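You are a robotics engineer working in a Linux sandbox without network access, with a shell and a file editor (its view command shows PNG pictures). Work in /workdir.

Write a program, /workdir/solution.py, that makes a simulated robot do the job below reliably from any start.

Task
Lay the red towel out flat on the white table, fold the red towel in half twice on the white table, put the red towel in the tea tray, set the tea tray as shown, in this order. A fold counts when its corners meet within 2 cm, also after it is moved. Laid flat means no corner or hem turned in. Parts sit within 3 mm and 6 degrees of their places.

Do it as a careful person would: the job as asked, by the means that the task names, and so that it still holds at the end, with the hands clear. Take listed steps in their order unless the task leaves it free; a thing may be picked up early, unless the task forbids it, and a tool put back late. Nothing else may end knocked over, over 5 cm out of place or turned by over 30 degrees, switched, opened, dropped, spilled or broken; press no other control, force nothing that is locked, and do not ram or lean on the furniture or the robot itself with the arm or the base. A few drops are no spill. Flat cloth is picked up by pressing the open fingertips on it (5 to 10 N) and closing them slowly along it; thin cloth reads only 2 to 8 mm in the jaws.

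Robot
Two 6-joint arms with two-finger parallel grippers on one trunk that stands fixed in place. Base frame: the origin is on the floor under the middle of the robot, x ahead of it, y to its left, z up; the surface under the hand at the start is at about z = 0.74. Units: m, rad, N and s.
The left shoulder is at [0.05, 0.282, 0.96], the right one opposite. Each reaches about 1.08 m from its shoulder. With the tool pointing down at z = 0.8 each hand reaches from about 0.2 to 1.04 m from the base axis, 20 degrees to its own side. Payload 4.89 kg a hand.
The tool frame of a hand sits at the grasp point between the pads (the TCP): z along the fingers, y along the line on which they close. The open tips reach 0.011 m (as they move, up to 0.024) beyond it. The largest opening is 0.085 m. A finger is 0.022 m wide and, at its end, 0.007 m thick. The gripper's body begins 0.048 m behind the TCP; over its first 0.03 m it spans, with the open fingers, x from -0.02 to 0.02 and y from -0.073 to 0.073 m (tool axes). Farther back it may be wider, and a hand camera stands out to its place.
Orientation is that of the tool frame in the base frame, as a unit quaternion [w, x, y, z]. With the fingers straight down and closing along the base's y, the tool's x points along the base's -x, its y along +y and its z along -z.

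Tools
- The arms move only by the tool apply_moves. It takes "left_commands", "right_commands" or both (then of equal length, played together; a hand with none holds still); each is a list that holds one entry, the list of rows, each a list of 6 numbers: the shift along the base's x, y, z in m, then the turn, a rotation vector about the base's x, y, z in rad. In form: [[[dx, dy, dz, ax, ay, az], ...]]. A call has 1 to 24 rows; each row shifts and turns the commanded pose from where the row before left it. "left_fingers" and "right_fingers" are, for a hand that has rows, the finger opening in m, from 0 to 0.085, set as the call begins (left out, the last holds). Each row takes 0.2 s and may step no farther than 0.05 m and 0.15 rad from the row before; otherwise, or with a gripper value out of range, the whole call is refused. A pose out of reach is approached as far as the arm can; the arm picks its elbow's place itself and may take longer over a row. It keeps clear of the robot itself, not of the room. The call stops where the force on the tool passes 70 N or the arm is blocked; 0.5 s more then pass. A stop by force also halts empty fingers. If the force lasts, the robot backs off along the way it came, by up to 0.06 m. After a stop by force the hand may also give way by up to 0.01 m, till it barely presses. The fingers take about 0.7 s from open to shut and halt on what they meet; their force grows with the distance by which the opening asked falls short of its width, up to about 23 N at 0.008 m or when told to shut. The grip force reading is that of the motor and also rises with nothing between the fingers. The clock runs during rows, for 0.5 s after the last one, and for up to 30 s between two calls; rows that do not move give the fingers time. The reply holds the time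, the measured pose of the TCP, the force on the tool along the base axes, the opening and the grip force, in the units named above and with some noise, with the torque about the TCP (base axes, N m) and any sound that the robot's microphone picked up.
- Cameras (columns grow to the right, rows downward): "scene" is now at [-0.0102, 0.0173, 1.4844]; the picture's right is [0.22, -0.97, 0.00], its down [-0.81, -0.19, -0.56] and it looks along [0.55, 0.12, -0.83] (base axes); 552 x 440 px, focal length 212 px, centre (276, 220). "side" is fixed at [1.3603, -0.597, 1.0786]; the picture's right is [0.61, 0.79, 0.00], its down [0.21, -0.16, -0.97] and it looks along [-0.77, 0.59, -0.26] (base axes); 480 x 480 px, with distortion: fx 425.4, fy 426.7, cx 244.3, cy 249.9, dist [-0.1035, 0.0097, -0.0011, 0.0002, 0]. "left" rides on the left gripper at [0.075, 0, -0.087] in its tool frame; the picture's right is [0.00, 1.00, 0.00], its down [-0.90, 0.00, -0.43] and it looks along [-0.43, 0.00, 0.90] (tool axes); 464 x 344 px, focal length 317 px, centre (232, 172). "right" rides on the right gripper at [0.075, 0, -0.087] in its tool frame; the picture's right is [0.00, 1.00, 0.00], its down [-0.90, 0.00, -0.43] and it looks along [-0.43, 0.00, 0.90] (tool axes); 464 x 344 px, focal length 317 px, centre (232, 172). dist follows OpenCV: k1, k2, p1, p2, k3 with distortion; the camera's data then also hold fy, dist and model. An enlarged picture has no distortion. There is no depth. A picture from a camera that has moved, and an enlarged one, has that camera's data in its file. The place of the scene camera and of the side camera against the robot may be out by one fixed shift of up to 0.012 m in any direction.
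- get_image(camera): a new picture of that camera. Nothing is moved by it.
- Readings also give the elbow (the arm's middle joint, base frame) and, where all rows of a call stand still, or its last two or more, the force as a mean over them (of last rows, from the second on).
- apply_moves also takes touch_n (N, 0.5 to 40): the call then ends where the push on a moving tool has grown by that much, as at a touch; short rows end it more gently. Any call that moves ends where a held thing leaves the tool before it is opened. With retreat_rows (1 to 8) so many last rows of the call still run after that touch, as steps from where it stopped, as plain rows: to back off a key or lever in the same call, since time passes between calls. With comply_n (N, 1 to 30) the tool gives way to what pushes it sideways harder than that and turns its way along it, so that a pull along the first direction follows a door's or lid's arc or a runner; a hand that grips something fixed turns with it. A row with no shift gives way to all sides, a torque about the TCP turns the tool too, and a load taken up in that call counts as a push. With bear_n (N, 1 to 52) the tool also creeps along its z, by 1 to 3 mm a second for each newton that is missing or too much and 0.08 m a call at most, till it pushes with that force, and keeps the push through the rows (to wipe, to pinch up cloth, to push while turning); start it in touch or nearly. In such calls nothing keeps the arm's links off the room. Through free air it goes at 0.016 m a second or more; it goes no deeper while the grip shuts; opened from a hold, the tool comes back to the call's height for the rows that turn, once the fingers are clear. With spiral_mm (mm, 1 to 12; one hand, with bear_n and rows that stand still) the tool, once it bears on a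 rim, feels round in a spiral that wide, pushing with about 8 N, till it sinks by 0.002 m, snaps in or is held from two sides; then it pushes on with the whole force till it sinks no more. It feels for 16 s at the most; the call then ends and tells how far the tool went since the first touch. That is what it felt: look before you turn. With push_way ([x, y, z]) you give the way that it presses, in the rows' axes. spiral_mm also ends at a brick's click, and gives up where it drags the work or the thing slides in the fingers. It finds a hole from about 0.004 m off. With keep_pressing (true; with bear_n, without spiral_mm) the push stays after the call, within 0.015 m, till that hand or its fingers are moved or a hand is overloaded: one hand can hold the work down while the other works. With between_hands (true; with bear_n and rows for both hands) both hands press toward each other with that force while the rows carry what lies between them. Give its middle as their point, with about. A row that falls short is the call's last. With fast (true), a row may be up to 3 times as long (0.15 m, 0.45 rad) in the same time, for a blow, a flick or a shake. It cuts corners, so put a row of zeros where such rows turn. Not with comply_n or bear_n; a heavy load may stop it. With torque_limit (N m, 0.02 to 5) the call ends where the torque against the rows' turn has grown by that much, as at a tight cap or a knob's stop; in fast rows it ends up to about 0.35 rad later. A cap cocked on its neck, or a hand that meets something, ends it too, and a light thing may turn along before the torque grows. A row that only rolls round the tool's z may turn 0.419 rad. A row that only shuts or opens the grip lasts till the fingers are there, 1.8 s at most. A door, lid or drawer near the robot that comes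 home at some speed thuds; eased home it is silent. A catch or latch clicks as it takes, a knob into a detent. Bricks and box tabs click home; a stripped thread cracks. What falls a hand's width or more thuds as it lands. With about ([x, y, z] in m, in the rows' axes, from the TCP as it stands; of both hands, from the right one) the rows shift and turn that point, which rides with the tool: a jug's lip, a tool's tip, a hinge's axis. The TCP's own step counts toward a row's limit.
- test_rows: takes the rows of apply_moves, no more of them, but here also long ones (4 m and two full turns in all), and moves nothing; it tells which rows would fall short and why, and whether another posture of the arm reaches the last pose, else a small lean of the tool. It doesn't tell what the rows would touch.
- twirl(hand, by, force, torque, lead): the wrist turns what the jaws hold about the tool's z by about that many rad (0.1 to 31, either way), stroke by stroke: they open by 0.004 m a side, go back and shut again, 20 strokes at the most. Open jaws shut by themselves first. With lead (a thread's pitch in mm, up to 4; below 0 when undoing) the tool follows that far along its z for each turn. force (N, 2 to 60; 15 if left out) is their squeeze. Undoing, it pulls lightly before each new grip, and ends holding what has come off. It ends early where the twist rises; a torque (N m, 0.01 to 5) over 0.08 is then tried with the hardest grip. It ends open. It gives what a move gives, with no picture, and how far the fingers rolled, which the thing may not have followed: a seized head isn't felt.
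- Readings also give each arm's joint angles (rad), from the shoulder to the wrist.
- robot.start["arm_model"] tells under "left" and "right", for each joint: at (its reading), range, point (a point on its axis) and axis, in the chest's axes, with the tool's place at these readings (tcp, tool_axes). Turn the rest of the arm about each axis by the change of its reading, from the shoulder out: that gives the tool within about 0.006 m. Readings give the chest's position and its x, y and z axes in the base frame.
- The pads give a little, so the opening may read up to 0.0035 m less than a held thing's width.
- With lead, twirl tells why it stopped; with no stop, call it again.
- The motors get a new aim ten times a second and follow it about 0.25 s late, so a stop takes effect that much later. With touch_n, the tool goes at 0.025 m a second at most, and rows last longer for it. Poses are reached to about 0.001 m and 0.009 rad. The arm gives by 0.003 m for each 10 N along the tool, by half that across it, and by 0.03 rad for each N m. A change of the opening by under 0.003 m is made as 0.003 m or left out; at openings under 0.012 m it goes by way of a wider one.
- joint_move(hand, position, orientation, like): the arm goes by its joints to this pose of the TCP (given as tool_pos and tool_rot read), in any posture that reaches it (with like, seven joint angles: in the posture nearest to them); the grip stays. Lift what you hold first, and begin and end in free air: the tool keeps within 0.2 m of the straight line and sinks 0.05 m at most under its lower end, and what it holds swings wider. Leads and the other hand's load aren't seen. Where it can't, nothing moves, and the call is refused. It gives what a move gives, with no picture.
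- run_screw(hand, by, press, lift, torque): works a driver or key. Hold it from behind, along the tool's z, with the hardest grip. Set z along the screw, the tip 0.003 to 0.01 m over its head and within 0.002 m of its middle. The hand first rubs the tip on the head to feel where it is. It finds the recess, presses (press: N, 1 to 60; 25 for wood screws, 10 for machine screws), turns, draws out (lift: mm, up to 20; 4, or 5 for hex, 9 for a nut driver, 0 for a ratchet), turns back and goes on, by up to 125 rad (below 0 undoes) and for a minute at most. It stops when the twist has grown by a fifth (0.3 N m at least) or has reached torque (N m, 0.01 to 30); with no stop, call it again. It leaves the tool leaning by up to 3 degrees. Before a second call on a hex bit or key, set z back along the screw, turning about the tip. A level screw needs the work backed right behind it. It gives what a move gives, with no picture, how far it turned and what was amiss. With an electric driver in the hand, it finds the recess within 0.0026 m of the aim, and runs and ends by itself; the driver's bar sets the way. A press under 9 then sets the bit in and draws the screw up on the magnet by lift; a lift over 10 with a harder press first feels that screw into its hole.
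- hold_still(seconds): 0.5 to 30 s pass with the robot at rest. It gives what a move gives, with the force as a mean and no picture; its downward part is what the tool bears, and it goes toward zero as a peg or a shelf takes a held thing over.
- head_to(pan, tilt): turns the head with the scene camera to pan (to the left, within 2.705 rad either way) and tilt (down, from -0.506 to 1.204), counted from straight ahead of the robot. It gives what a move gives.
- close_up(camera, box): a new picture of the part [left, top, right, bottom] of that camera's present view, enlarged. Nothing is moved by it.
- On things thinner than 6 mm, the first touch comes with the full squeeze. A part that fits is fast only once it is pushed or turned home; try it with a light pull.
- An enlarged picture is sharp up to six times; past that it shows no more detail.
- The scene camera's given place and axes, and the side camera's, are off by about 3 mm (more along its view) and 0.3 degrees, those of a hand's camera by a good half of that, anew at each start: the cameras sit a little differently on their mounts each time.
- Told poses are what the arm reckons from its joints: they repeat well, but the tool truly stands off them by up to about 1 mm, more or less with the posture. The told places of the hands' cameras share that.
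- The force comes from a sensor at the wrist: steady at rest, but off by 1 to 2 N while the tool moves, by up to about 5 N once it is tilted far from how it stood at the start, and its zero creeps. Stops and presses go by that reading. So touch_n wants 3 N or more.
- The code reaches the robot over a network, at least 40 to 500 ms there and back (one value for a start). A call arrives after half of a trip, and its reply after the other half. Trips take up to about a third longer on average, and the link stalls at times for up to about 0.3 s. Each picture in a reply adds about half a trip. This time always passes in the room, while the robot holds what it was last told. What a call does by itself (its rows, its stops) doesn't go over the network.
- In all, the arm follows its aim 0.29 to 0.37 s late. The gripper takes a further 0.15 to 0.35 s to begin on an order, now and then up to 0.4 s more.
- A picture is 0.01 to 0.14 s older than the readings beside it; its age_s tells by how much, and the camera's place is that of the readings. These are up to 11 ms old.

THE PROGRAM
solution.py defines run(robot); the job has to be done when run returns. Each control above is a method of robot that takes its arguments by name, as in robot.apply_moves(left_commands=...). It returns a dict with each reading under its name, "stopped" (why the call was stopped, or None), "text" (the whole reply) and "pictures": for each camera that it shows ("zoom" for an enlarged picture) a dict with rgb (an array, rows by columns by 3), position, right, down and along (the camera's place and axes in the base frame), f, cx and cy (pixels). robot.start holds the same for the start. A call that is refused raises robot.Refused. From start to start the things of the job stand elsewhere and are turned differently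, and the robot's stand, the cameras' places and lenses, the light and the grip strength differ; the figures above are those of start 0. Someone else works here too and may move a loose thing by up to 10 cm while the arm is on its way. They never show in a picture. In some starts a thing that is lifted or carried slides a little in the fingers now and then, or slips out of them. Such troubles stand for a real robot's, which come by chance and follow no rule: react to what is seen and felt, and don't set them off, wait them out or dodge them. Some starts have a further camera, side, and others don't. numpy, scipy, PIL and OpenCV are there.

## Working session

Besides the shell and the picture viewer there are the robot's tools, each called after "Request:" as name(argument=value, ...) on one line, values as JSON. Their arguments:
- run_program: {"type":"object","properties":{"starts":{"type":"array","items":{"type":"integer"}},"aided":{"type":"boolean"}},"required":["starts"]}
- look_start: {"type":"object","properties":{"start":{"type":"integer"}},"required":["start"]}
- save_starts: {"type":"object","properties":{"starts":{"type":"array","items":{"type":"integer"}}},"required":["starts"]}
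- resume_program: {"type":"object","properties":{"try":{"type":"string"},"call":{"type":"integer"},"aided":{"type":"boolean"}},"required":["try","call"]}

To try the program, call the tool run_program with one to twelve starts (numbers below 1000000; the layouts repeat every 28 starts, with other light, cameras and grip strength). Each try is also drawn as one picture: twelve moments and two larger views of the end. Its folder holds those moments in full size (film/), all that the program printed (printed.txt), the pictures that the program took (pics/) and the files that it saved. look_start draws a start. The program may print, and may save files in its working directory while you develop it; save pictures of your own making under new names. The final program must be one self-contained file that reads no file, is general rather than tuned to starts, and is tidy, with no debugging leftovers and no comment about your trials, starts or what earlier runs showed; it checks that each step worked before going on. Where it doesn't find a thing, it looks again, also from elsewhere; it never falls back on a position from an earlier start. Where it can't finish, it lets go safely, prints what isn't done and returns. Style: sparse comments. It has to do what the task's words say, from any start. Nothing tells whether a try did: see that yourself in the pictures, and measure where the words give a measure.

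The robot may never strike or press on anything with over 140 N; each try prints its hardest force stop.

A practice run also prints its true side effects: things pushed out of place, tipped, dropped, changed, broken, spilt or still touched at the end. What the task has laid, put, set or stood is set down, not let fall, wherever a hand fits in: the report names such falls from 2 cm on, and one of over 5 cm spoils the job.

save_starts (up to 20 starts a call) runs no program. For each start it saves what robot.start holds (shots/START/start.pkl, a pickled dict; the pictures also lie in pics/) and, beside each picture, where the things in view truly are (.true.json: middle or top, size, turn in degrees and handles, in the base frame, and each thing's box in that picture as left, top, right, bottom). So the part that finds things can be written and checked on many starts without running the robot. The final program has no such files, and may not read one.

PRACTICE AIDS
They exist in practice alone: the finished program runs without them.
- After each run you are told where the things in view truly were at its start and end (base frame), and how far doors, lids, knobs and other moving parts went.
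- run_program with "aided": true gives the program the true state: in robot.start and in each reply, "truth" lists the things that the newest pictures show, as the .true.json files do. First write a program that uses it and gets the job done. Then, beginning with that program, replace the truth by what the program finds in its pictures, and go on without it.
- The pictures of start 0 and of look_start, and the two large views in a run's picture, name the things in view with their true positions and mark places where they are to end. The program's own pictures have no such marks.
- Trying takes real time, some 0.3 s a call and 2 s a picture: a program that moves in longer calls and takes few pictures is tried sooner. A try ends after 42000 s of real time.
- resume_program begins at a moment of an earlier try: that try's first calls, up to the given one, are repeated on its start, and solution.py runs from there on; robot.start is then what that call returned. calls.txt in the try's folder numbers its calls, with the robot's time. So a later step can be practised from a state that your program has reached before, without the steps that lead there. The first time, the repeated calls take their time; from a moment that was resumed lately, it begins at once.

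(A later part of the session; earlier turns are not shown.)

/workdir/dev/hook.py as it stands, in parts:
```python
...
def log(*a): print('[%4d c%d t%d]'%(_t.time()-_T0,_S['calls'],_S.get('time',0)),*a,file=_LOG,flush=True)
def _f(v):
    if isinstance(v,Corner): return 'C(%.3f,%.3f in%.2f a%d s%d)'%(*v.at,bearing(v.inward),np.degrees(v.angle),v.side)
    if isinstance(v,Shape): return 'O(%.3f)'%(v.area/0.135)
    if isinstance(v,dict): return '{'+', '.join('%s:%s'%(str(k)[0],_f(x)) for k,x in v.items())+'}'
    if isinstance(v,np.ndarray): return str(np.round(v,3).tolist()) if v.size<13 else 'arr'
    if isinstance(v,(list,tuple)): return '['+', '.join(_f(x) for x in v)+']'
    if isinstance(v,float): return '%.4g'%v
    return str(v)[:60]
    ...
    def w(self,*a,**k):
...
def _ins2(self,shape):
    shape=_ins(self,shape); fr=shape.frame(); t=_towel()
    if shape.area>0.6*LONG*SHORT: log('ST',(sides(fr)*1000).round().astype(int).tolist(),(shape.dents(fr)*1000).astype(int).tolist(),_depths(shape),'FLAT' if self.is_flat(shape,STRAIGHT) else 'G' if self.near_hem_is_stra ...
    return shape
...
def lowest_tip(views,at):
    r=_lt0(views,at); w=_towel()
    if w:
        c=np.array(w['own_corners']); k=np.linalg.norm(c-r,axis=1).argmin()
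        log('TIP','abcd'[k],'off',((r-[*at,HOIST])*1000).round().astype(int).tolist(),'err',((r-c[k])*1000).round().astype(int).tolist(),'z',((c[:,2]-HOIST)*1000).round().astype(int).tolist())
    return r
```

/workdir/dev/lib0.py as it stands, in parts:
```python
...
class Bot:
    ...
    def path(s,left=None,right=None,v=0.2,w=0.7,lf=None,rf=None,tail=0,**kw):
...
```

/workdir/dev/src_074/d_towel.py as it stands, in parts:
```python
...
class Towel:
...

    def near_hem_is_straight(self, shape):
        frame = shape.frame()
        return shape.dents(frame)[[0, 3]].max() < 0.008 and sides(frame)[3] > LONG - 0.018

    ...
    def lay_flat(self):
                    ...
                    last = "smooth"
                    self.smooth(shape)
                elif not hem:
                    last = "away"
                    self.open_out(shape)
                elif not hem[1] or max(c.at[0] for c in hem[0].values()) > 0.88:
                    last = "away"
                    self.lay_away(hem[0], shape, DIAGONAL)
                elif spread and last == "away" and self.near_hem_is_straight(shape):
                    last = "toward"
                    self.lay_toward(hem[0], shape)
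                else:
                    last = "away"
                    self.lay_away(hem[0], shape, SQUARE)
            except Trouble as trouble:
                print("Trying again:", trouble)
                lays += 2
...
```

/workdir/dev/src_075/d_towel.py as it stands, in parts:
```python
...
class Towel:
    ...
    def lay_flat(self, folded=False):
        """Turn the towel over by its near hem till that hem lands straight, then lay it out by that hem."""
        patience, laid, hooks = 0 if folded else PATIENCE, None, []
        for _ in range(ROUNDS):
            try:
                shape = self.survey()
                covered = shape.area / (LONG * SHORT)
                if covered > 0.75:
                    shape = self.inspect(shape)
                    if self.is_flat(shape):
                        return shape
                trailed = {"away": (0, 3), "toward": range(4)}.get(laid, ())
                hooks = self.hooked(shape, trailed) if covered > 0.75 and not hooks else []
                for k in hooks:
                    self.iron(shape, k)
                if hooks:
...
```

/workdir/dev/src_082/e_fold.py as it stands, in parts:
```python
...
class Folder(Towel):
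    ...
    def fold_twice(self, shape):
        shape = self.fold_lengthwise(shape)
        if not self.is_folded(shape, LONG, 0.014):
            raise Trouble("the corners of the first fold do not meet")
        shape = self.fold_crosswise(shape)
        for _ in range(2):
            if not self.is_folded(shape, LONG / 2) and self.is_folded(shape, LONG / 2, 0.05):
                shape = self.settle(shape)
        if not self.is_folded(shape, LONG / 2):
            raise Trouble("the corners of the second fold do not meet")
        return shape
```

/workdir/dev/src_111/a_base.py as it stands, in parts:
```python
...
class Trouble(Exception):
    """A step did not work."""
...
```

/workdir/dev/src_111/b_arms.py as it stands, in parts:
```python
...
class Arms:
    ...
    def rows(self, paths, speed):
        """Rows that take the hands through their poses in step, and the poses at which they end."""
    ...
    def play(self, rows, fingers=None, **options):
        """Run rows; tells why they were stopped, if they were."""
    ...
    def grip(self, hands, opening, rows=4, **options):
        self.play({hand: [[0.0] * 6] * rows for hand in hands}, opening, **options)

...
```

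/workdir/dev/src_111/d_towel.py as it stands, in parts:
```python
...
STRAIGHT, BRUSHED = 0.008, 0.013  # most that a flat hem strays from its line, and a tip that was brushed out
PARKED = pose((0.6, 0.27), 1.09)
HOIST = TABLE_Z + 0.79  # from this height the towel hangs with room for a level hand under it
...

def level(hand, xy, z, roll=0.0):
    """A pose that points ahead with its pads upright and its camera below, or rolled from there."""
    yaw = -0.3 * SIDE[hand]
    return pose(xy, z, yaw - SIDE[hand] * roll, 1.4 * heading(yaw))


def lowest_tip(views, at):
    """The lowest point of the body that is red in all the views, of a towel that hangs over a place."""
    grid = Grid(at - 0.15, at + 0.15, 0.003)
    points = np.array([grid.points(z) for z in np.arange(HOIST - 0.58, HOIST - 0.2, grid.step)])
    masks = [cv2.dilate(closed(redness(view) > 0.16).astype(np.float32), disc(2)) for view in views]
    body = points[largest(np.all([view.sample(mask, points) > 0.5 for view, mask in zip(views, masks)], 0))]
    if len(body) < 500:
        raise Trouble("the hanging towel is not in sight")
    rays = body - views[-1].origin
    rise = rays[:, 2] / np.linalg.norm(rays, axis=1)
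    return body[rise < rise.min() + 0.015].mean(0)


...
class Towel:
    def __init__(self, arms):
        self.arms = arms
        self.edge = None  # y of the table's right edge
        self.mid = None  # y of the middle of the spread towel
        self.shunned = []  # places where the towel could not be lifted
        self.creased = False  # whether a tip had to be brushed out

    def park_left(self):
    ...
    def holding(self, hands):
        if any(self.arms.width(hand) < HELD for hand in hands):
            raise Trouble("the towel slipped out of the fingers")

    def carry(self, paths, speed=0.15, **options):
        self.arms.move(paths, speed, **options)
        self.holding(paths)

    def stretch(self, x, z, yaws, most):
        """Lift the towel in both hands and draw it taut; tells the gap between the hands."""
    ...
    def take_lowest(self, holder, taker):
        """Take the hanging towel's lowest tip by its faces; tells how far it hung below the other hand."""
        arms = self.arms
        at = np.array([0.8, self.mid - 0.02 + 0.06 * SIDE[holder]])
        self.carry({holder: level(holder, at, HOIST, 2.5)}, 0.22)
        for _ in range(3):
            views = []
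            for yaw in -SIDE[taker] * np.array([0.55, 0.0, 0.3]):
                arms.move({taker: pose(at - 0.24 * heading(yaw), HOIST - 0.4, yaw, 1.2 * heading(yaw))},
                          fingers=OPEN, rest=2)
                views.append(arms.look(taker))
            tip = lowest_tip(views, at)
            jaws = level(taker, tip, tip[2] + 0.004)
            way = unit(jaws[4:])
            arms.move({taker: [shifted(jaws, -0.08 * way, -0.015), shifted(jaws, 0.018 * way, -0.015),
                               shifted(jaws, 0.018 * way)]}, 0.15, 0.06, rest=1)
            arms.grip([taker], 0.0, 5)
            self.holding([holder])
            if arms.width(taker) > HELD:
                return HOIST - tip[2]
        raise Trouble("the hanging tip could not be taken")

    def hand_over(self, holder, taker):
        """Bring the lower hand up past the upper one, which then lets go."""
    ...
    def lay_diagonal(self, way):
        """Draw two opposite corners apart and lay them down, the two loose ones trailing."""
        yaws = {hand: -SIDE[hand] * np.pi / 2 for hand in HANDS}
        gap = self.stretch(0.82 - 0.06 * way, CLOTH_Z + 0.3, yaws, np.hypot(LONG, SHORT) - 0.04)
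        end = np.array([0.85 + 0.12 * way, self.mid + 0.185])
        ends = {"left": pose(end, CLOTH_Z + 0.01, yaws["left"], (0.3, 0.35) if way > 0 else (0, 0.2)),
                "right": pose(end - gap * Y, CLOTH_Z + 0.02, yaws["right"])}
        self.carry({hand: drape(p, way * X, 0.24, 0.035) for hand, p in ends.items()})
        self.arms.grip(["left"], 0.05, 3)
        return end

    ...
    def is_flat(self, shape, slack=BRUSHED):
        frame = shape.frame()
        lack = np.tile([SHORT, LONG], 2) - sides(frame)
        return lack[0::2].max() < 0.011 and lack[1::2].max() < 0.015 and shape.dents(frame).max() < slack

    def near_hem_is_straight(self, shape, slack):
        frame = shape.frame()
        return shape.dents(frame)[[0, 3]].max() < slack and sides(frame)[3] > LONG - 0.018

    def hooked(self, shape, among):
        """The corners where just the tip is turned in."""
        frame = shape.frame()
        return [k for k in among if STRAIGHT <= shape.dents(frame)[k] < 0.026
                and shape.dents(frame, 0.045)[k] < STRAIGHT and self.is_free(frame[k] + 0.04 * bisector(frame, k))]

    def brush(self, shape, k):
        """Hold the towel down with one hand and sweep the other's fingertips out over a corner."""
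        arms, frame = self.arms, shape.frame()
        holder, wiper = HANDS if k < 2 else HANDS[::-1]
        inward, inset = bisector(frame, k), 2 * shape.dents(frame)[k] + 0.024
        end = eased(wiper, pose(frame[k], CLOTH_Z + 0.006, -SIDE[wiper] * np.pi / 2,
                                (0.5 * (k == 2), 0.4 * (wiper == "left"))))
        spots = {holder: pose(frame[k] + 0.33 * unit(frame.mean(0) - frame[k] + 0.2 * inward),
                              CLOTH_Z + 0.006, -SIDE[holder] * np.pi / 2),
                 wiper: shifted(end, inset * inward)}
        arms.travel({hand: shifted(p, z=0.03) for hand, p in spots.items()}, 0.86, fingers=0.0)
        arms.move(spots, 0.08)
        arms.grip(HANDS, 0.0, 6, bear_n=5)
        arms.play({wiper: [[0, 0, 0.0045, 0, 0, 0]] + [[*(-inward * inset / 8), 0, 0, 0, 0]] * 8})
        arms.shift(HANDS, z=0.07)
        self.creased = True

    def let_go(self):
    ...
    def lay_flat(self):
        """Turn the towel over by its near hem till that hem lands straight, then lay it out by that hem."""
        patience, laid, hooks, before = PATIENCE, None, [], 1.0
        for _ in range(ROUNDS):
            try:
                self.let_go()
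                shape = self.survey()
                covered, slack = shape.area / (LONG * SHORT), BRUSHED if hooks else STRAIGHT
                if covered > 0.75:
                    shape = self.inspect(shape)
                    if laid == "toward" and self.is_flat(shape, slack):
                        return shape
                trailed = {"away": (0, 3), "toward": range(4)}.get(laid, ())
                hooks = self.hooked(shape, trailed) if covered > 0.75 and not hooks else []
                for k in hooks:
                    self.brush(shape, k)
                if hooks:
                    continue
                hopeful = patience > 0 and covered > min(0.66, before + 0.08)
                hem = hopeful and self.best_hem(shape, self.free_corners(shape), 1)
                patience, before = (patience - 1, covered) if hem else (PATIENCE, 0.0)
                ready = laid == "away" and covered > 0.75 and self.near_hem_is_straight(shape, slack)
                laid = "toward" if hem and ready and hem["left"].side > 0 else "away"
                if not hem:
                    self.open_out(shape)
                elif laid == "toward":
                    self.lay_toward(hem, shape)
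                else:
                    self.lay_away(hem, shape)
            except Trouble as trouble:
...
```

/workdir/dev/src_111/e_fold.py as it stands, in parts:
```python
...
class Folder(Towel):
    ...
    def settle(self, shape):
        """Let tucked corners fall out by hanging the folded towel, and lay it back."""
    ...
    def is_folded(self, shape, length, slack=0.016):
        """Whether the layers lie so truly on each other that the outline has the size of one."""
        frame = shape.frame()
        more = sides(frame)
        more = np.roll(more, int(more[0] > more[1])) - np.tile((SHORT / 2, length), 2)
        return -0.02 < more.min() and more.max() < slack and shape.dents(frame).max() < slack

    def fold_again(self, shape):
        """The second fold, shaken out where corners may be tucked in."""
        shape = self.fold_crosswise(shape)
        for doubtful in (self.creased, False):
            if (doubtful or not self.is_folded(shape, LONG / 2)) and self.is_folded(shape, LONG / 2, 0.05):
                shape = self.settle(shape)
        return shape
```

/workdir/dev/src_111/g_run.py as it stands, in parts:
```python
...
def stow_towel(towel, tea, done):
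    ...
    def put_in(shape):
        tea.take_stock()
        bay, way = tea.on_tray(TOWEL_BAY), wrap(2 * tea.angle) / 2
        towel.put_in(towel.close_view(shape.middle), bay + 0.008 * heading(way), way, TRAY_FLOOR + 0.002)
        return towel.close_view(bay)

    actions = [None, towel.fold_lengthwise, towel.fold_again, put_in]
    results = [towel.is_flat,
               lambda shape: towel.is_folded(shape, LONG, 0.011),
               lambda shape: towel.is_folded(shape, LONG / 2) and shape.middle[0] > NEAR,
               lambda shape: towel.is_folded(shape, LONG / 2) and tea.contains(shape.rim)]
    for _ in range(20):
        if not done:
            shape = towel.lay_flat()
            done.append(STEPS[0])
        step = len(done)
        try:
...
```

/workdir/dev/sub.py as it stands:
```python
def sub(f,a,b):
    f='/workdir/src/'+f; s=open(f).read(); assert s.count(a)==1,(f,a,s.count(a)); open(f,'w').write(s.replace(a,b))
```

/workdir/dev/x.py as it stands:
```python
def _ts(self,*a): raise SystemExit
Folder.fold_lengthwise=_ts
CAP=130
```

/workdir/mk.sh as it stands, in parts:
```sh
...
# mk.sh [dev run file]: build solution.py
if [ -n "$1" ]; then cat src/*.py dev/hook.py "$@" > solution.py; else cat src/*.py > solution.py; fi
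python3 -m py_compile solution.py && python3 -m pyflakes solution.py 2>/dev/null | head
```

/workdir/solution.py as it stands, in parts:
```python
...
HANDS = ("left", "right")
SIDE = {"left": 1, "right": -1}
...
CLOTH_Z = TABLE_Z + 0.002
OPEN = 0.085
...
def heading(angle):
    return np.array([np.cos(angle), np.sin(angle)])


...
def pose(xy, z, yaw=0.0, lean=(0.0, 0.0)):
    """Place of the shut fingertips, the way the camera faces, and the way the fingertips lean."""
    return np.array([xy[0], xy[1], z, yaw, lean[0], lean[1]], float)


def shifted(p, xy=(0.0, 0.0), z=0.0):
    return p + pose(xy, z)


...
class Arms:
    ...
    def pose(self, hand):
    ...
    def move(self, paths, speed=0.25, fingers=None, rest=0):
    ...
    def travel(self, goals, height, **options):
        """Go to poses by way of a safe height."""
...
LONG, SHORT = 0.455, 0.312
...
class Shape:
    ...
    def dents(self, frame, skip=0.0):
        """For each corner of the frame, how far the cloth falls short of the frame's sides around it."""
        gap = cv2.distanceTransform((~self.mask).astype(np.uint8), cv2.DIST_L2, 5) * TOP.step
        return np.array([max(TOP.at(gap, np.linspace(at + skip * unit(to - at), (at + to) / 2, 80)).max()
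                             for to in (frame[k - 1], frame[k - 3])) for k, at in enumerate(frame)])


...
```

View /workdir/v/m1.png

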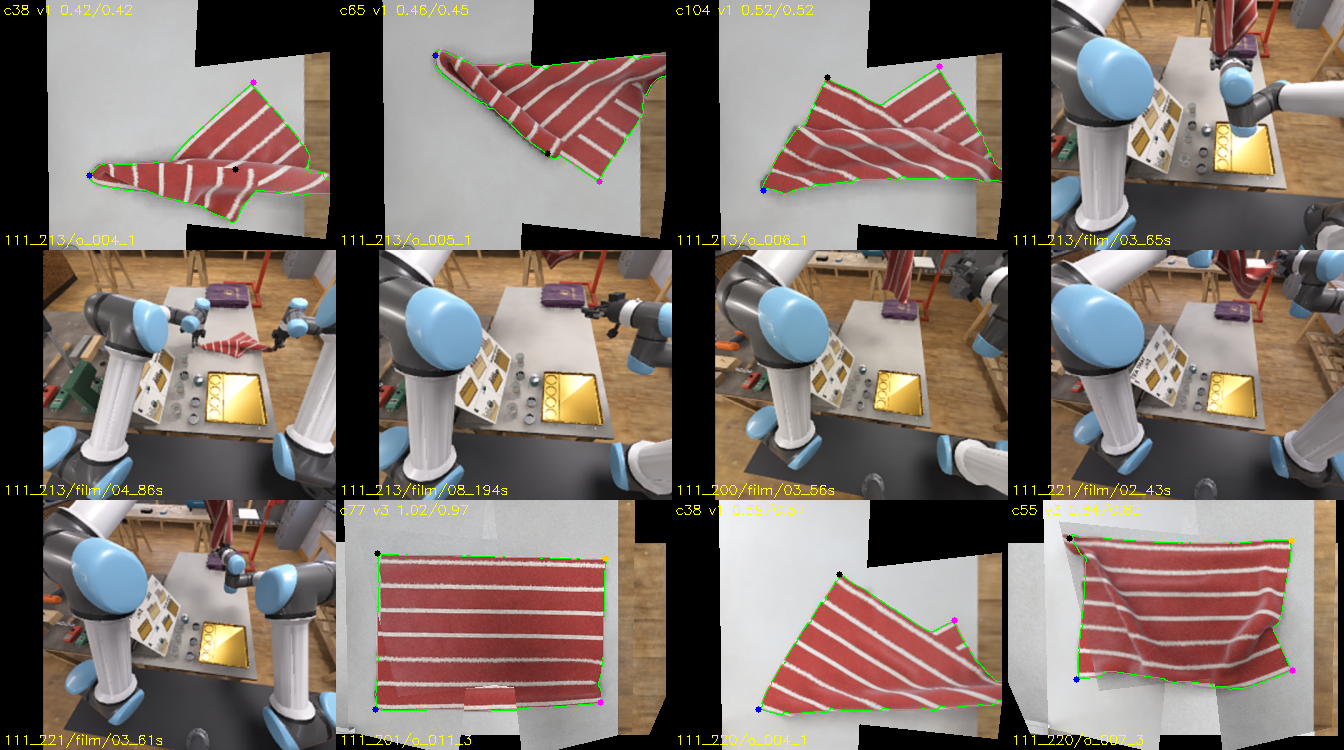

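```bash
cd /workdir && python3 - <<'E'
import sys; sys.path.insert(0,'dev')
from sub import sub
sub('d_towel.py','''def level(hand, xy, z, roll=0.0):
    """A pose that points ahead with its pads upright and its camera below, or rolled from there."""
    yaw = -0.3 * SIDE[hand]
''','''def level(hand, xy, z, roll=0.0, inward=0.3):
    """A pose that points ahead with its pads upright and its camera below, or rolled from there."""
    yaw = -inward * SIDE[hand]
''')
sub('d_towel.py','''        self.carry({holder: level(holder, at, HOIST, 2.5)}, 0.22)
        for _ in range(3):
            views = []
            for yaw in -SIDE[taker] * np.array([0.55, 0.0, 0.3]):
                arms.move({taker: pose(at - 0.24 * heading(yaw), HOIST - 0.4, yaw, 1.2 * heading(yaw))},
                          fingers=OPEN, rest=2)
''','''        for inward in (0.3, -0.2, 0.7):
            self.carry({holder: level(holder, at, HOIST, 2.5, inward)}, 0.22)
            views = []
            for yaw, sight in -SIDE[taker] * np.array([(0.5, 0.8), (0.25, 0.2), (0.0, -0.45)]):
                arms.move({taker: pose(at - 0.26 * heading(sight), HOIST - 0.4, yaw, 1.2 * heading(yaw))},
                          fingers=OPEN, rest=2)
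''')
sub('d_towel.py','0.15, 0.06, rest=1)','0.15, rest=1)')
sub('d_towel.py','''            arms.move({taker: [shifted(jaws, -0.08 * way, -0.015),''','''            arms.move({taker: [shifted(jaws, -0.12 * way, -0.015),''')
sub('d_towel.py','rays = body - views[-1].origin','rays = body - views[1].origin')
sub('d_towel.py','''        gap = self.stretch(0.82 - 0.06 * way, CLOTH_Z + 0.3, yaws, np.hypot(LONG, SHORT) - 0.04)
''','''        self.carry({hand: level(hand, (0.8, self.mid - 0.09 + 0.24 * SIDE[hand]), HOIST - 0.3, np.pi / 2, 0.2)
                    for hand in HANDS}, rest=1)
        gap = self.stretch(0.82 - 0.06 * way, CLOTH_Z + 0.3, yaws, np.hypot(LONG, SHORT) - 0.02)
''')
sub('d_towel.py','''                trailed = {"away": (0, 3), "toward": range(4)}.get(laid, ())
                hooks = self.hooked(shape, trailed) if covered > 0.75 and not hooks else []
''','''                hooks = self.hooked(shape) if laid == "toward" and covered > 0.75 and not hooks else []
''')
sub('d_towel.py','''                covered, slack = shape.area / (LONG * SHORT), BRUSHED if hooks else STRAIGHT
''','''                covered = shape.area / (LONG * SHORT)
''')
sub('d_towel.py','self.is_flat(shape, slack):','self.is_flat(shape, BRUSHED if hooks else STRAIGHT):')
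sub('d_towel.py','self.near_hem_is_straight(shape, slack)','self.near_hem_is_straight(shape)')
sub('d_towel.py','def near_hem_is_straight(self, shape, slack):','def near_hem_is_straight(self, shape):')
sub('d_towel.py','[[0, 3]].max() < slack','[[0, 3]].max() < BRUSHED')
sub('d_towel.py','def hooked(self, shape, among):','def hooked(self, shape):')
sub('d_towel.py','for k in among if','for k in range(4) if')
sub('d_towel.py','        self.creased = True\n','')
sub('d_towel.py','        self.creased = False  # whether a tip had to be brushed out\n','')
sub('e_fold.py','''        for doubtful in (self.creased, False):
            if (doubtful or not self.is_folded(shape, LONG / 2)) and self.is_folded(shape, LONG / 2, 0.05):
                shape = self.settle(shape)
        return shape''','''        if not self.is_folded(shape, LONG / 2) and self.is_folded(shape, LONG / 2, 0.05):
            return self.settle(shape)
        return shape''')
sub('e_fold.py','''more.max() < slack and shape.dents(frame).max() < slack''','''more.max() < np.min(slack) and all(shape.dents(frame) < slack)''')
sub('g_run.py','LONG, 0.011)','LONG, (0.016, 0.011, 0.011, 0.016))')
s=open('dev/hook.py').read().replace("self.near_hem_is_straight(shape,STRAIGHT)","self.near_hem_is_straight(shape)")
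s=s.replace("c=np.array(w['own_corners']); k=np.linalg.norm(c-r,axis=1).argmin()","c=np.array(w['own_corners']); k=np.linalg.norm((c-r)*[1,1,2],axis=1).argmin()")
open('dev/hook.py','w').write(s)
E
./mk.sh dev/r11.py dev/x.py
cat > dev/cl4.sh <<'E'
for e in -0.281 -0.331; do echo edge $e; python3 dev/cl3.py $e "
import itertools
offs=itertools.cycle([(-0.09,0.07,-0.555),(0.08,0.07,-0.555),(-0.09,-0.06,-0.555)])
G['lowest_tip']=lambda v,at: np.array([*at,HOIST])+next(offs)
t.holding=lambda h:None
ws=itertools.cycle([0,0,0.003])
t.arms.width=lambda h:next(ws)
t.arms.look=lambda h:None
t.arms.move({'left':PARKED,'right':pose((0.8,t.mid),1.14)})
t.take_lowest('right','left'); t.hand_over('right','left'); t.take_lowest('left','right'); t.lay_diagonal(-1)
t.arms.travel({'left': pose((0.77, t.mid + 0.14), 1.07, -np.pi / 2, (0.1, 0.08))},0.9)
t.take_lowest('right','left');  t.lay_diagonal(1)
" 2>&1 | cut -c1-220; done
E
bash dev/cl4.sh; grep -n "def take_lowest" solution.py
```

```text
edge -0.281
top {'leaf': (74, 'left', 'w1'), 'tea': (18, 'left', 'grip')}
take_lowest:668 {'tea': (36, 'left', 'w2')}
take_lowest:671 {'trunk': (71, 'left', 'w2'), 'tea': (62, 'left', 'w2'), 'leaf': (61, 'left', 'w1'), 'arms': (51, 'w3', 'fore')}
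take_lowest:677 {'tea': (21, 'left', 'w2'), 'leaf': (52, 'left', 'w1')}
take_lowest:679 {'tea': (36, 'left', 'w2')}
lay_diagonal:705 {'tea': (71, 'left', 'w1')}
lay_diagonal:711 {'tea': (-7, 'left', 'grip'), 'leaf': (39, 'left', 'fore')}
lay_diagonal:712 {'leaf': (39, 'left', 'fore'), 'tea': (-7, 'left', 'grip')}
edge -0.331
top {'leaf': (71, 'left', 'w1'), 'tea': (18, 'left', 'grip')}
take_lowest:668 {'tea': (36, 'left', 'w2')}
take_lowest:671 {'trunk': (70, 'left', 'w2'), 'tea': (62, 'left', 'w2'), 'leaf': (62, 'left', 'w1'), 'arms': (56, 'w3', 'fore')}
take_lowest:677 {'tea': (21, 'left', 'w2'), 'leaf': (56, 'left', 'w1')}
take_lowest:679 {'tea': (36, 'left', 'w2')}
lay_diagonal:705 {'tea': (72, 'left', 'w1')}
lay_diagonal:711 {'tea': (-7, 'left', 'grip'), 'leaf': (11, 'left', 'fore')}
lay_diagonal:712 {'leaf': (11, 'left', 'fore'), 'tea': (-7, 'left', 'grip')}
663:    def take_lowest(self, holder, taker):
```

```bash
cd /workdir && python3 - <<'E'
import sys; sys.path.insert(0,'dev')
from sub import sub
sub('d_towel.py','jaws = level(taker, tip, tip[2] + 0.004)','jaws = level(taker, tip, max(tip[2] + 0.006, HOIST - 0.54))')
sub('d_towel.py','np.array([0.85 + 0.12 * way, self.mid + 0.185])','np.array([0.85 + 0.11 * way, self.mid + 0.185])')
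sub('d_towel.py','(0.3, 0.35) if way > 0','(0.3, 0.45) if way > 0')
E
./mk.sh dev/r11.py dev/x.py; bash dev/cl4.sh | tail -7; cat dev/r17.py
```

```text
top {'leaf': (72, 'left', 'w1'), 'tea': (23, 'left', 'grip')}
take_lowest:668 {'tea': (47, 'left', 'w2')}
take_lowest:671 {'trunk': (70, 'left', 'w2'), 'leaf': (64, 'left', 'w1'), 'arms': (56, 'w3', 'fore'), 'tea': (72, 'left', 'w2')}
take_lowest:677 {'tea': (32, 'left', 'w2'), 'leaf': (61, 'left', 'w1')}
take_lowest:679 {'tea': (47, 'left', 'w2')}
lay_diagonal:711 {'tea': (2, 'left', 'grip'), 'leaf': (16, 'left', 'fore')}
lay_diagonal:712 {'leaf': (16, 'left', 'fore'), 'tea': (2, 'left', 'grip')}
import os as _os, re as _re
_m=_re.search(r'start(\d+)',_os.getcwd())
DROPS={}
_carry=Towel.carry
def _carry2(self,paths,speed=0.15,**o):
    _S['k']=_S.get('k',0)+1
    k,hand,part=DROPS.get(int(_m[1]) if _m else -1,(0,0,0))
    if _S['k']==k:
        a=self.arms; rows,_=a.rows({h:np.atleast_2d(p) for h,p in paths.items()},speed)
        hand=hand if hand in rows else list(rows)[0]
        a.play({h:r[:max(1,int(part*len(r)))] for h,r in rows.items()})
        log('> let_go DROP',k,hand,_f(a.pose(hand)[:3])); a.grip([hand],0.03,3); a.grip([hand],0.0,3)
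        self.holding(paths); raise Trouble('dropped')
    return _carry(self,paths,speed,**o)
Towel.carry=_carry2
log('cwd',_os.getcwd())
```

```bash
cd /workdir && python3 - <<'E'
import sys; sys.path.insert(0,'dev')
from sub import sub
sub('d_towel.py','(0.3, 0.45) if way > 0','(0.5, 0.4) if way > 0')
E
cat > dev/r19.py <<'E'
_carry=Towel.carry
KS=(2,10)
def _carry2(self,paths,speed=0.15,**o):
    _S['k']=_S.get('k',0)+1
    if 'drop' not in _S:
        r=np.random.default_rng(); _S['drop']=(r.integers(*KS),r.choice(HANDS),r.uniform(0.2,1))
    k,hand,part=_S['drop']
    if _S['k']==k:
        a=self.arms; rows,_=a.rows({h:np.atleast_2d(p) for h,p in paths.items()},speed)
        hand=str(hand) if hand in rows else list(rows)[0]
        a.play({h:r[:max(1,int(part*len(r)))] for h,r in rows.items()})
        log('HEAP',k,hand,_f(a.pose(hand)[:3])); a.grip([hand],0.02,3); a.grip([hand],0.0,3)
        self.holding(paths); raise Trouble('dropped')
    return _carry(self,paths,speed,**o)
Towel.carry=_carry2
CAP=170
E
sed -i 's/|(HEAP)/|(HEAP \\d+ \\w)/' dev/mi.py
./mk.sh dev/r11.py dev/x.py; bash dev/cl4.sh | tail -2; ./mk.sh dev/r11.py dev/x.py dev/r19.py
```

```text
lay_diagonal:711 {'tea': (2, 'left', 'grip'), 'leaf': (36, 'left', 'fore')}
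lay_diagonal:712 {'leaf': (36, 'left', 'fore'), 'tea': (2, 'left', 'grip')}
```

Request:
run_program(starts=[199,200,201,207,211,213,220,221], aided=true)

```text
start 199: the program ran to its end; ended at 266 s after 114 calls; force stops 0; side effects: none; picture: runs/112_start199/film.png
truly, at the start (base frame, m): red towel middle [0.93, -0.049, 0.768], its own corners [[0.955, -0.044, 0.741], [1.036, -0.049, 0.741], [0.87, -0.022, 0.755], [0.772, -0.105, 0.743]], 17% lying open; white table top [0.87, 0.085, 0.74], turned 0.0 degrees; tea tray top [0.395, -0.138, 0.744], turned 0.0 degrees; glass holder middle [0.258, 0.108, 0.755], turned 6.0 degrees; gold-rimmed tea glass middle [0.267, 0.186, 0.78], turned 19.0 degrees; glass holder middle [0.345, 0.126, 0.755], turned -89.0 degrees; gold-rimmed tea glass middle [0.366, 0.192, 0.78], turned 1.0 degrees; glass holder middle [0.462, 0.113, 0.755], turned -5.0 degrees; gold-rimmed tea glass middle [0.496, 0.181, 0.78], turned -5.0 degrees; sugar shaker middle [0.633, 0.188, 0.772], turned 1.0 degrees; tea tray leaflet middle [0.435, 0.338, 0.873], turned -1.0 degrees; upholstery button middle [0.52, 0.5, 0.806], turned 90.0 degrees; tea tray middle [0.395, -0.095, 0.752], turned 0.0 degrees; upholstery button middle [0.52, 0.545, 0.806], turned 90.0 degrees; fixings tray middle [0.66, 0.57, 0.82], turned 90.0 degrees; hex nut middle [0.641, 0.582, 0.809], turned 91.0 degrees
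truly, at the end (base frame, m): red towel middle [0.836, -0.031, 0.741], its own corners [[0.682, -0.26, 0.741], [0.997, -0.258, 0.741], [0.991, 0.194, 0.741], [0.682, 0.195, 0.751]], 100% lying open; white table top [0.87, 0.085, 0.74], turned 0.0 degrees; tea tray top [0.395, -0.138, 0.744], turned 0.0 degrees; glass holder middle [0.258, 0.108, 0.755], turned 6.0 degrees; gold-rimmed tea glass middle [0.267, 0.186, 0.78], turned 19.0 degrees; glass holder middle [0.345, 0.126, 0.755], turned -89.0 degrees; gold-rimmed tea glass middle [0.366, 0.192, 0.78], turned 1.0 degrees; glass holder middle [0.462, 0.113, 0.755], turned -5.0 degrees; gold-rimmed tea glass middle [0.496, 0.181, 0.78], turned -5.0 degrees; sugar shaker middle [0.633, 0.188, 0.772], turned 1.0 degrees
truly, parts that move: button press lever turns from 0 (shut) to 80 (open) degrees: -0 at the start, -0 to -0 on the way, -0 at the end; button press ram slides from 0 (shut) to 42 (open) mm: 0 at the start, 0 to 0 on the way, 0 at the end
Trying again: the towel slipped out of the fingers

start 200: the program ran to its end; ended at 359 s after 143 calls; force stops 0; side effects: none; picture: runs/112_start200/film.png
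truly, at the start (base frame, m): red towel middle [0.93, -0.049, 0.768], its own corners [[0.955, -0.044, 0.741], [1.036, -0.049, 0.741], [0.87, -0.022, 0.755], [0.772, -0.105, 0.743]], 17% lying open; white table top [0.87, 0.085, 0.74], turned 0.0 degrees; tea tray top [0.395, -0.138, 0.744], turned 0.0 degrees; glass holder middle [0.259, 0.127, 0.755], turned 7.0 degrees; gold-rimmed tea glass middle [0.287, 0.202, 0.78], turned -10.0 degrees; glass holder middle [0.34, 0.102, 0.755], turned -13.0 degrees; gold-rimmed tea glass middle [0.358, 0.189, 0.78], turned 3.0 degrees; glass holder middle [0.424, 0.106, 0.755], turned -176.0 degrees; gold-rimmed tea glass middle [0.435, 0.178, 0.78], turned -6.0 degrees; sugar shaker middle [0.518, 0.16, 0.772], turned -59.0 degrees; tea tray leaflet middle [0.44, 0.344, 0.873], turned 0.0 degrees; upholstery button middle [0.52, 0.5, 0.806], turned 90.0 degrees; fixings tray middle [0.66, 0.57, 0.82], turned 90.0 degrees; button press lever middle [0.375, 0.582, 1.125], turned to -0.0 degrees (shut 0.0, open 80.0); upholstery button middle [0.52, 0.59, 0.806], turned 90.0 degrees; button press ram middle [0.36, 0.55, 0.896], slid to 0.0 (shut 0.0, open 0.042)
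truly, at the end (base frame, m): red towel middle [0.837, -0.035, 0.741], its own corners [[0.682, 0.194, 0.741], [0.994, 0.185, 0.743], [0.997, -0.263, 0.743], [0.681, -0.264, 0.742]], 100% lying open; white table top [0.87, 0.085, 0.74], turned 0.0 degrees; tea tray top [0.395, -0.138, 0.744], turned 0.0 degrees; glass holder middle [0.259, 0.127, 0.755], turned 7.0 degrees; gold-rimmed tea glass middle [0.287, 0.202, 0.78], turned -10.0 degrees; glass holder middle [0.34, 0.102, 0.755], turned -13.0 degrees; gold-rimmed tea glass middle [0.358, 0.189, 0.78], turned 3.0 degrees; glass holder middle [0.424, 0.106, 0.755], turned -176.0 degrees; gold-rimmed tea glass middle [0.435, 0.178, 0.78], turned -6.0 degrees; sugar shaker middle [0.518, 0.16, 0.772], turned -59.0 degrees
truly, parts that move: button press lever turns from 0 (shut) to 80 (open) degrees: -0 at the start, -0 to -0 on the way, -0 at the end; button press ram slides from 0 (shut) to 42 (open) mm: 0 at the start, 0 to 0 on the way, 0 at the end
Trying again: the towel slipped out of the fingers

start 201: the program ran to its end; ended at 419 s after 170 calls; force stops 0; side effects: none; picture: runs/112_start201/film.png
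truly, at the start (base frame, m): red towel middle [0.93, -0.049, 0.768], its own corners [[0.955, -0.044, 0.741], [1.036, -0.049, 0.741], [0.87, -0.022, 0.755], [0.772, -0.105, 0.743]], 17% lying open; white table top [0.87, 0.085, 0.74], turned 0.0 degrees; tea tray top [0.395, -0.138, 0.744], turned 0.0 degrees; glass holder middle [0.269, 0.093, 0.755], turned 5.0 degrees; gold-rimmed tea glass middle [0.27, 0.175, 0.78], turned 3.0 degrees; glass holder middle [0.34, 0.094, 0.755], turned -6.0 degrees; gold-rimmed tea glass middle [0.337, 0.177, 0.78], turned 0.0 degrees; glass holder middle [0.439, 0.102, 0.755], turned 10.0 degrees; gold-rimmed tea glass middle [0.432, 0.18, 0.78], turned -2.0 degrees; sugar shaker middle [0.519, 0.156, 0.772], turned -8.0 degrees; tea tray leaflet middle [0.432, 0.341, 0.873], turned -1.0 degrees; upholstery button middle [0.52, 0.5, 0.806], turned 90.0 degrees; tea tray middle [0.395, -0.095, 0.752], turned 0.0 degrees; upholstery button middle [0.52, 0.545, 0.806], turned 90.0 degrees; button press ram middle [0.36, 0.55, 0.896], slid to 0.0 (shut 0.0, open 0.042); hex nut middle [0.64, 0.544, 0.809], turned 90.0 degrees
truly, at the end (base frame, m): red towel middle [0.88, -0.016, 0.742], its own corners [[0.736, -0.248, 0.741], [0.975, -0.233, 0.752], [0.97, 0.209, 0.752], [0.726, 0.208, 0.746]], 89% lying open; white table top [0.87, 0.085, 0.74], turned 0.0 degrees; tea tray top [0.395, -0.138, 0.744], turned 0.0 degrees; glass holder middle [0.269, 0.093, 0.755], turned 5.0 degrees; gold-rimmed tea glass middle [0.27, 0.175, 0.78], turned 3.0 degrees; glass holder middle [0.34, 0.094, 0.755], turned -6.0 degrees; gold-rimmed tea glass middle [0.337, 0.177, 0.78], turned 0.0 degrees; glass holder middle [0.439, 0.102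, 0.755], turned 10.0 degrees; gold-rimmed tea glass middle [0.432, 0.18, 0.78], turned -2.0 degrees; sugar shaker middle [0.519, 0.156, 0.772], turned -8.0 degrees; tea tray leaflet middle [0.432, 0.341, 0.873], turned -1.0 degrees; button press lever middle [0.375, 0.582, 1.125], turned to -0.0 degrees (shut 0.0, open 80.0); upholstery button middle [0.52, 0.5, 0.806], turned 90.0 degrees; hex nut middle [0.64, 0.544, 0.809], turned 90.0 degrees; upholstery button middle [0.52, 0.545, 0.806], turned 90.0 degrees; button press ram middle [0.36, 0.55, 0.896], slid to 0.0 (shut 0.0, open 0.042)
truly, parts that move: button press ram slides from 0 (shut) to 42 (open) mm: 0 at the start, 0 to 0 on the way, 0 at the end; button press lever turns from 0 (shut) to 80 (open) degrees: -0 at the start, -0 to -0 on the way, -0 at the end
Trying again: the towel slipped out of the fingers

start 207: the program ran to its end; ended at 326 s after 142 calls; force stops 0; side effects: none; picture: runs/112_start207/film.png
truly, at the start (base frame, m): red towel middle [0.93, -0.049, 0.768], its own corners [[0.955, -0.044, 0.741], [1.036, -0.049, 0.741], [0.87, -0.022, 0.755], [0.772, -0.105, 0.743]], 17% lying open; white table top [0.87, 0.085, 0.74], turned 0.0 degrees; tea tray top [0.395, -0.138, 0.744], turned 0.0 degrees; glass holder middle [0.287, 0.117, 0.755], turned 0.0 degrees; gold-rimmed tea glass middle [0.27, 0.189, 0.78], turned -77.0 degrees; glass holder middle [0.364, 0.109, 0.755], turned 3.0 degrees; gold-rimmed tea glass middle [0.353, 0.197, 0.78], turned -13.0 degrees; glass holder middle [0.5, 0.114, 0.755], turned 93.0 degrees; gold-rimmed tea glass middle [0.553, 0.189, 0.78], turned 125.0 degrees; sugar shaker middle [0.461, 0.191, 0.772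], turned -102.0 degrees; tea tray leaflet middle [0.44, 0.344, 0.873], turned 0.0 degrees; tea tray middle [0.395, -0.095, 0.752], turned 0.0 degrees; upholstery button middle [0.52, 0.5, 0.806], turned 90.0 degrees; upholstery button middle [0.52, 0.545, 0.806], turned 90.0 degrees; button press lever middle [0.375, 0.582, 1.125], turned to -0.0 degrees (shut 0.0, open 80.0); fixings tray middle [0.66, 0.57, 0.82], turned 90.0 degrees
truly, at the end (base frame, m): red towel middle [0.833, -0.034, 0.741], its own corners [[0.988, -0.265, 0.742], [0.674, -0.258, 0.744], [0.684, 0.196, 0.745], [0.993, 0.184, 0.741]], 99% lying open; white table top [0.87, 0.085, 0.74], turned 0.0 degrees; tea tray top [0.395, -0.138, 0.744], turned 0.0 degrees; glass holder middle [0.287, 0.117, 0.755], turned 0.0 degrees; gold-rimmed tea glass middle [0.27, 0.189, 0.78], turned -77.0 degrees; glass holder middle [0.364, 0.109, 0.755], turned 3.0 degrees; gold-rimmed tea glass middle [0.353, 0.197, 0.78], turned -13.0 degrees; glass holder middle [0.5, 0.114, 0.755], turned 93.0 degrees; gold-rimmed tea glass middle [0.553, 0.189, 0.78], turned 125.0 degrees; sugar shaker middle [0.461, 0.191, 0.772], turned -102.0 degrees
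truly, parts that move: button press lever turns from 0 (shut) to 80 (open) degrees: -0 at the start, -0 to -0 on the way, -0 at the end; button press ram slides from 0 (shut) to 42 (open) mm: 0 at the start, 0 to 0 on the way, 0 at the end
Trying again: the towel slipped out of the fingers

start 211: the program ran to its end; ended at 240 s after 90 calls; force stops 0; side effects: none; picture: runs/112_start211/film.png
truly, at the start (base frame, m): red towel middle [0.93, -0.049, 0.768], its own corners [[0.955, -0.044, 0.741], [1.036, -0.049, 0.741], [0.87, -0.022, 0.755], [0.772, -0.105, 0.743]], 17% lying open; white table top [0.87, 0.085, 0.74], turned 0.0 degrees; tea tray top [0.395, -0.138, 0.744], turned 0.0 degrees; glass holder middle [0.244, 0.095, 0.755], turned 1.0 degrees; gold-rimmed tea glass middle [0.28, 0.195, 0.78], turned -160.0 degrees; glass holder middle [0.362, 0.095, 0.755], turned -7.0 degrees; gold-rimmed tea glass middle [0.37, 0.183, 0.78], turned -26.0 degrees; glass holder middle [0.439, 0.097, 0.755], turned -12.0 degrees; gold-rimmed tea glass middle [0.492, 0.19, 0.78], turned 51.0 degrees; sugar shaker middle [0.514, 0.102, 0.772], turned -5.0 degrees; tea tray middle [0.395, -0.095, 0.752], turned 0.0 degrees; tea tray leaflet middle [0.44, 0.344, 0.873], turned 0.0 degrees; hex nut middle [0.64, 0.543, 0.809], turned 90.0 degrees; fixings tray middle [0.66, 0.57, 0.82], turned 90.0 degrees; upholstery button middle [0.52, 0.5, 0.806], turned 90.0 degrees; hex nut middle [0.641, 0.582, 0.809], turned 91.0 degrees
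truly, at the end (base frame, m): red towel middle [0.836, -0.03, 0.741], its own corners [[0.682, -0.258, 0.741], [0.997, -0.255, 0.741], [0.991, 0.195, 0.741], [0.678, 0.199, 0.741]], 99% lying open; white table top [0.87, 0.085, 0.74], turned 0.0 degrees; tea tray top [0.395, -0.138, 0.744], turned 0.0 degrees; glass holder middle [0.244, 0.095, 0.755], turned 1.0 degrees; gold-rimmed tea glass middle [0.28, 0.195, 0.78], turned -160.0 degrees; glass holder middle [0.362, 0.095, 0.755], turned -7.0 degrees; gold-rimmed tea glass middle [0.37, 0.183, 0.78], turned -26.0 degrees; glass holder middle [0.439, 0.097, 0.755], turned -12.0 degrees; gold-rimmed tea glass middle [0.492, 0.19, 0.78], turned 51.0 degrees; sugar shaker middle [0.514, 0.102, 0.772], turned -5.0 degrees
Trying again: the towel slipped out of the fingers

start 213: the program ran to its end; ended at 434 s after 170 calls; force stops 0; side effects: tt towel is still touched; picture: runs/112_start213/film.png
truly, at the start (base frame, m): red towel middle [0.93, -0.099, 0.768], its own corners [[0.955, -0.094, 0.741], [1.036, -0.099, 0.741], [0.87, -0.072, 0.755], [0.772, -0.155, 0.743]], 17% lying open; white table top [0.87, 0.035, 0.74], turned 0.0 degrees; tea tray top [0.395, -0.188, 0.744], turned 0.0 degrees; glass holder middle [0.256, 0.053, 0.755], turned -4.0 degrees; gold-rimmed tea glass middle [0.28, 0.132, 0.78], turned -14.0 degrees; glass holder middle [0.343, 0.052, 0.755], turned -3.0 degrees; gold-rimmed tea glass middle [0.395, 0.134, 0.78], turned -36.0 degrees; glass holder middle [0.503, 0.129, 0.755], turned -72.0 degrees; gold-rimmed tea glass middle [0.591, 0.137, 0.78], turned 113.0 degrees; sugar shaker middle [0.468, 0.046, 0.772], turned -7.0 degrees; tea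 tray leaflet middle [0.436, 0.303, 0.873], turned -1.0 degrees; button press ram middle [0.36, 0.5, 0.896], slid to 0.0 (shut 0.0, open 0.042); tea tray middle [0.395, -0.145, 0.752], turned 0.0 degrees; upholstery button middle [0.52, 0.45, 0.806], turned 90.0 degrees; button press lever middle [0.375, 0.532, 1.125], turned to -0.0 degrees (shut 0.0, open 80.0); upholstery button middle [0.52, 0.495, 0.806], turned 90.0 degrees
truly, at the end (base frame, m): red towel middle [0.921, -0.175, 0.749], its own corners [[0.96, -0.453, 0.785], [0.754, -0.27, 0.742], [0.967, 0.101, 0.741], [0.829, -0.073, 0.74]], 48% lying open; white table top [0.87, 0.035, 0.74], turned 0.0 degrees; tea tray top [0.395, -0.188, 0.744], turned 0.0 degrees; glass holder middle [0.256, 0.053, 0.755], turned -4.0 degrees; gold-rimmed tea glass middle [0.28, 0.132, 0.78], turned -14.0 degrees; glass holder middle [0.343, 0.052, 0.755], turned -3.0 degrees; gold-rimmed tea glass middle [0.395, 0.134, 0.78], turned -36.0 degrees; glass holder middle [0.503, 0.129, 0.755], turned -72.0 degrees; gold-rimmed tea glass middle [0.591, 0.137, 0.78], turned 113.0 degrees; sugar shaker middle [0.468, 0.046, 0.772], turned -7.0 degrees
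truly, parts that move: button press ram slides from 0 (shut) to 42 (open) mm: 0 at the start, 0 to 0 on the way, 0 at the end; button press lever turns from 0 (shut) to 80 (open) degrees: -0 at the start, -0 to -0 on the way, -0 at the end
Trying again: the towel slipped out of the fingers

start 220: the program ran to its end; ended at 379 s after 164 calls; force stops 0; side effects: none; picture: runs/112_start220/film.png
truly, at the start (base frame, m): red towel middle [0.93, -0.099, 0.768], its own corners [[0.955, -0.094, 0.741], [1.036, -0.099, 0.741], [0.87, -0.072, 0.755], [0.772, -0.155, 0.743]], 17% lying open; white table top [0.87, 0.035, 0.74], turned 0.0 degrees; tea tray top [0.395, -0.188, 0.744], turned 0.0 degrees; glass holder middle [0.246, 0.048, 0.755], turned 168.0 degrees; gold-rimmed tea glass middle [0.258, 0.149, 0.78], turned -8.0 degrees; glass holder middle [0.326, 0.051, 0.755], turned -159.0 degrees; gold-rimmed tea glass middle [0.361, 0.149, 0.78], turned -14.0 degrees; glass holder middle [0.435, 0.058, 0.755], turned 34.0 degrees; gold-rimmed tea glass middle [0.445, 0.144, 0.78], turned -1.0 degrees; sugar shaker middle [0.528, 0.13, 0.772], turned 70.0 degrees; hex nut middle [0.686, 0.458, 0.809], turned 93.0 degrees; hex nut middle [0.642, 0.46, 0.809], turned 89.0 degrees; hex nut middle [0.686, 0.495, 0.809], turned 92.0 degrees; hex nut middle [0.64, 0.493, 0.809], turned 90.0 degrees; fixings tray middle [0.66, 0.52, 0.82], turned 90.0 degrees; hex nut middle [0.685, 0.53, 0.809], turned 92.0 degrees
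truly, at the end (base frame, m): red towel middle [0.834, -0.084, 0.741], its own corners [[0.684, 0.144, 0.743], [0.987, 0.146, 0.741], [0.994, -0.309, 0.743], [0.68, -0.312, 0.744]], 100% lying open; white table top [0.87, 0.035, 0.74], turned 0.0 degrees; tea tray top [0.395, -0.188, 0.744], turned 0.0 degrees; glass holder middle [0.246, 0.048, 0.755], turned 168.0 degrees; gold-rimmed tea glass middle [0.258, 0.149, 0.78], turned -8.0 degrees; glass holder middle [0.326, 0.051, 0.755], turned -159.0 degrees; gold-rimmed tea glass middle [0.361, 0.149, 0.78], turned -14.0 degrees; glass holder middle [0.435, 0.058, 0.755], turned 34.0 degrees; gold-rimmed tea glass middle [0.445, 0.144, 0.78], turned -1.0 degrees; sugar shaker middle [0.528, 0.13, 0.772], turned 70.0 degrees
truly, parts that move: button press lever turns from 0 (shut) to 80 (open) degrees: -0 at the start, -0 to -0 on the way, -0 at the end
Trying again: the towel slipped out of the fingers

start 221: the program ran to its end; ended at 362 s after 159 calls; force stops 0; side effects: none; picture: runs/112_start221/film.png
truly, at the start (base frame, m): red towel middle [0.93, -0.049, 0.768], its own corners [[0.955, -0.044, 0.741], [1.036, -0.049, 0.741], [0.87, -0.022, 0.755], [0.772, -0.105, 0.743]], 17% lying open; white table top [0.87, 0.085, 0.74], turned 0.0 degrees; tea tray top [0.395, -0.138, 0.744], turned 0.0 degrees; glass holder middle [0.276, 0.1, 0.755], turned -98.0 degrees; gold-rimmed tea glass middle [0.275, 0.182, 0.78], turned 151.0 degrees; glass holder middle [0.375, 0.094, 0.755], turned 5.0 degrees; gold-rimmed tea glass middle [0.369, 0.188, 0.78], turned -82.0 degrees; glass holder middle [0.492, 0.096, 0.755], turned -11.0 degrees; gold-rimmed tea glass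 middle [0.456, 0.189, 0.78], turned 13.0 degrees; sugar shaker middle [0.539, 0.18, 0.772], turned -68.0 degrees; tea tray leaflet middle [0.468, 0.341, 0.873], turned 0.0 degrees; tea tray middle [0.395, -0.095, 0.752], turned 0.0 degrees; upholstery button middle [0.52, 0.5, 0.806], turned 90.0 degrees; button press lever middle [0.375, 0.582, 1.125], turned to -0.0 degrees (shut 0.0, open 80.0); button press ram middle [0.36, 0.55, 0.896], slid to 0.0 (shut 0.0, open 0.042); upholstery button middle [0.52, 0.545, 0.806], turned 90.0 degrees
truly, at the end (base frame, m): red towel middle [0.838, -0.033, 0.741], its own corners [[0.993, 0.194, 0.741], [0.68, 0.194, 0.741], [0.682, -0.264, 0.741], [0.998, -0.258, 0.741]], 100% lying open; white table top [0.87, 0.085, 0.74], turned 0.0 degrees; tea tray top [0.395, -0.138, 0.744], turned 0.0 degrees; glass holder middle [0.276, 0.1, 0.755], turned -98.0 degrees; gold-rimmed tea glass middle [0.275, 0.182, 0.78], turned 151.0 degrees; glass holder middle [0.375, 0.094, 0.755], turned 5.0 degrees; gold-rimmed tea glass middle [0.369, 0.188, 0.78], turned -82.0 degrees; glass holder middle [0.492, 0.096, 0.755], turned -11.0 degrees; gold-rimmed tea glass middle [0.456, 0.189, 0.78], turned 13.0 degrees; sugar shaker middle [0.539, 0.18, 0.772], turned -68.0 degrees
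truly, parts that move: button press lever turns from 0 (shut) to 80 (open) degrees: -0 at the start, -0 to -0 on the way, -0 at the end; button press ram slides from 0 (shut) to 42 (open) mm: 0 at the start, 0 to 0 on the way, 0 at the end
Trying again: the towel slipped out of the fingers
```

```bash
cd /workdir; python3 dev/mi.py '112*'
```

```text
199 OPEN b466~13:28/15 HEAP 4 L =18 OPEN d277~12:24/43 b520~12:20/15 s531 F s410 =94 (a d11/12) N s411 =102 (a b10/1 c d2/11) B1 =102 (a b c d2/11) c114 t265
200 OPEN b456~15:14/22 d500~42:14/14 HEAP 5 L letgo =40 OPEN a428~6:14/40 c527~19:14/14 s532 a522~5:14/14 c532~12:14/14 s530 O s417 =92 (d a) N s417 =101 (d c b a) c143 t358
201 OPEN b442~31:19/22 d517~2:19/15 s530 F HEAP 8 R letgo =25 OPEN d435~8:19/22 b526~13:19/15 s532 F s424 =93 (a8/1 d2/9) N s415 =101 (a b12/1 c d) B1 =101 (a b13/1 c d) O s415 =93 (b13/15 c) O s414 c170 t419
207 OPEN b450~24:15/19 HEAP 4 L =23 OPEN c478~17:25/31 a533~2:25/15 s531 c509~24:25/15 a509~6:25/15 s530 O s416 =93 (b c) N s409 =108 (b a d8/1 c) B2 =108 (b a d c) c142 t325
211 OPEN HEAP 2 R =18 OPEN d426~19:19/19 b507~16:19/15 s530 F s411 =93 (a d) N s415 =100 (a b c d) c90 t238
213 OPEN b447~17:20/29 d529~18:20/15 HEAP 6 R letgo =25 OPEN d432~13:20/24 b500~21:20/20 s531 F s421 =43 OPEN c437~71:29/20 a470~8:24/15 c526~21:20/15 s531 c535~11:15/15 a518~16:15/15 s531 O c170 t433
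220 OPEN HEAP 2 R =21 OPEN b381~22:23/48 d514~8:23/20 s531 O s454 =63 O s363 =79 (c14/1 b) O s367 =87 (d39/1 a) O DROP s404 =78 O s408 =92 (d a) N s411 =101 (d c b a) c164 t379
221 OPEN HEAP 2 R =19 OPEN a215~7:17/41 c532~24:17/17 s529 a514~5:17/17 c527~15:17/19 s531 O s414 =91 (d a) N s414 =98 (d c b a) O s406 =85 (c8/1 b) N s413 =106 (c d a b) c159 t361
```

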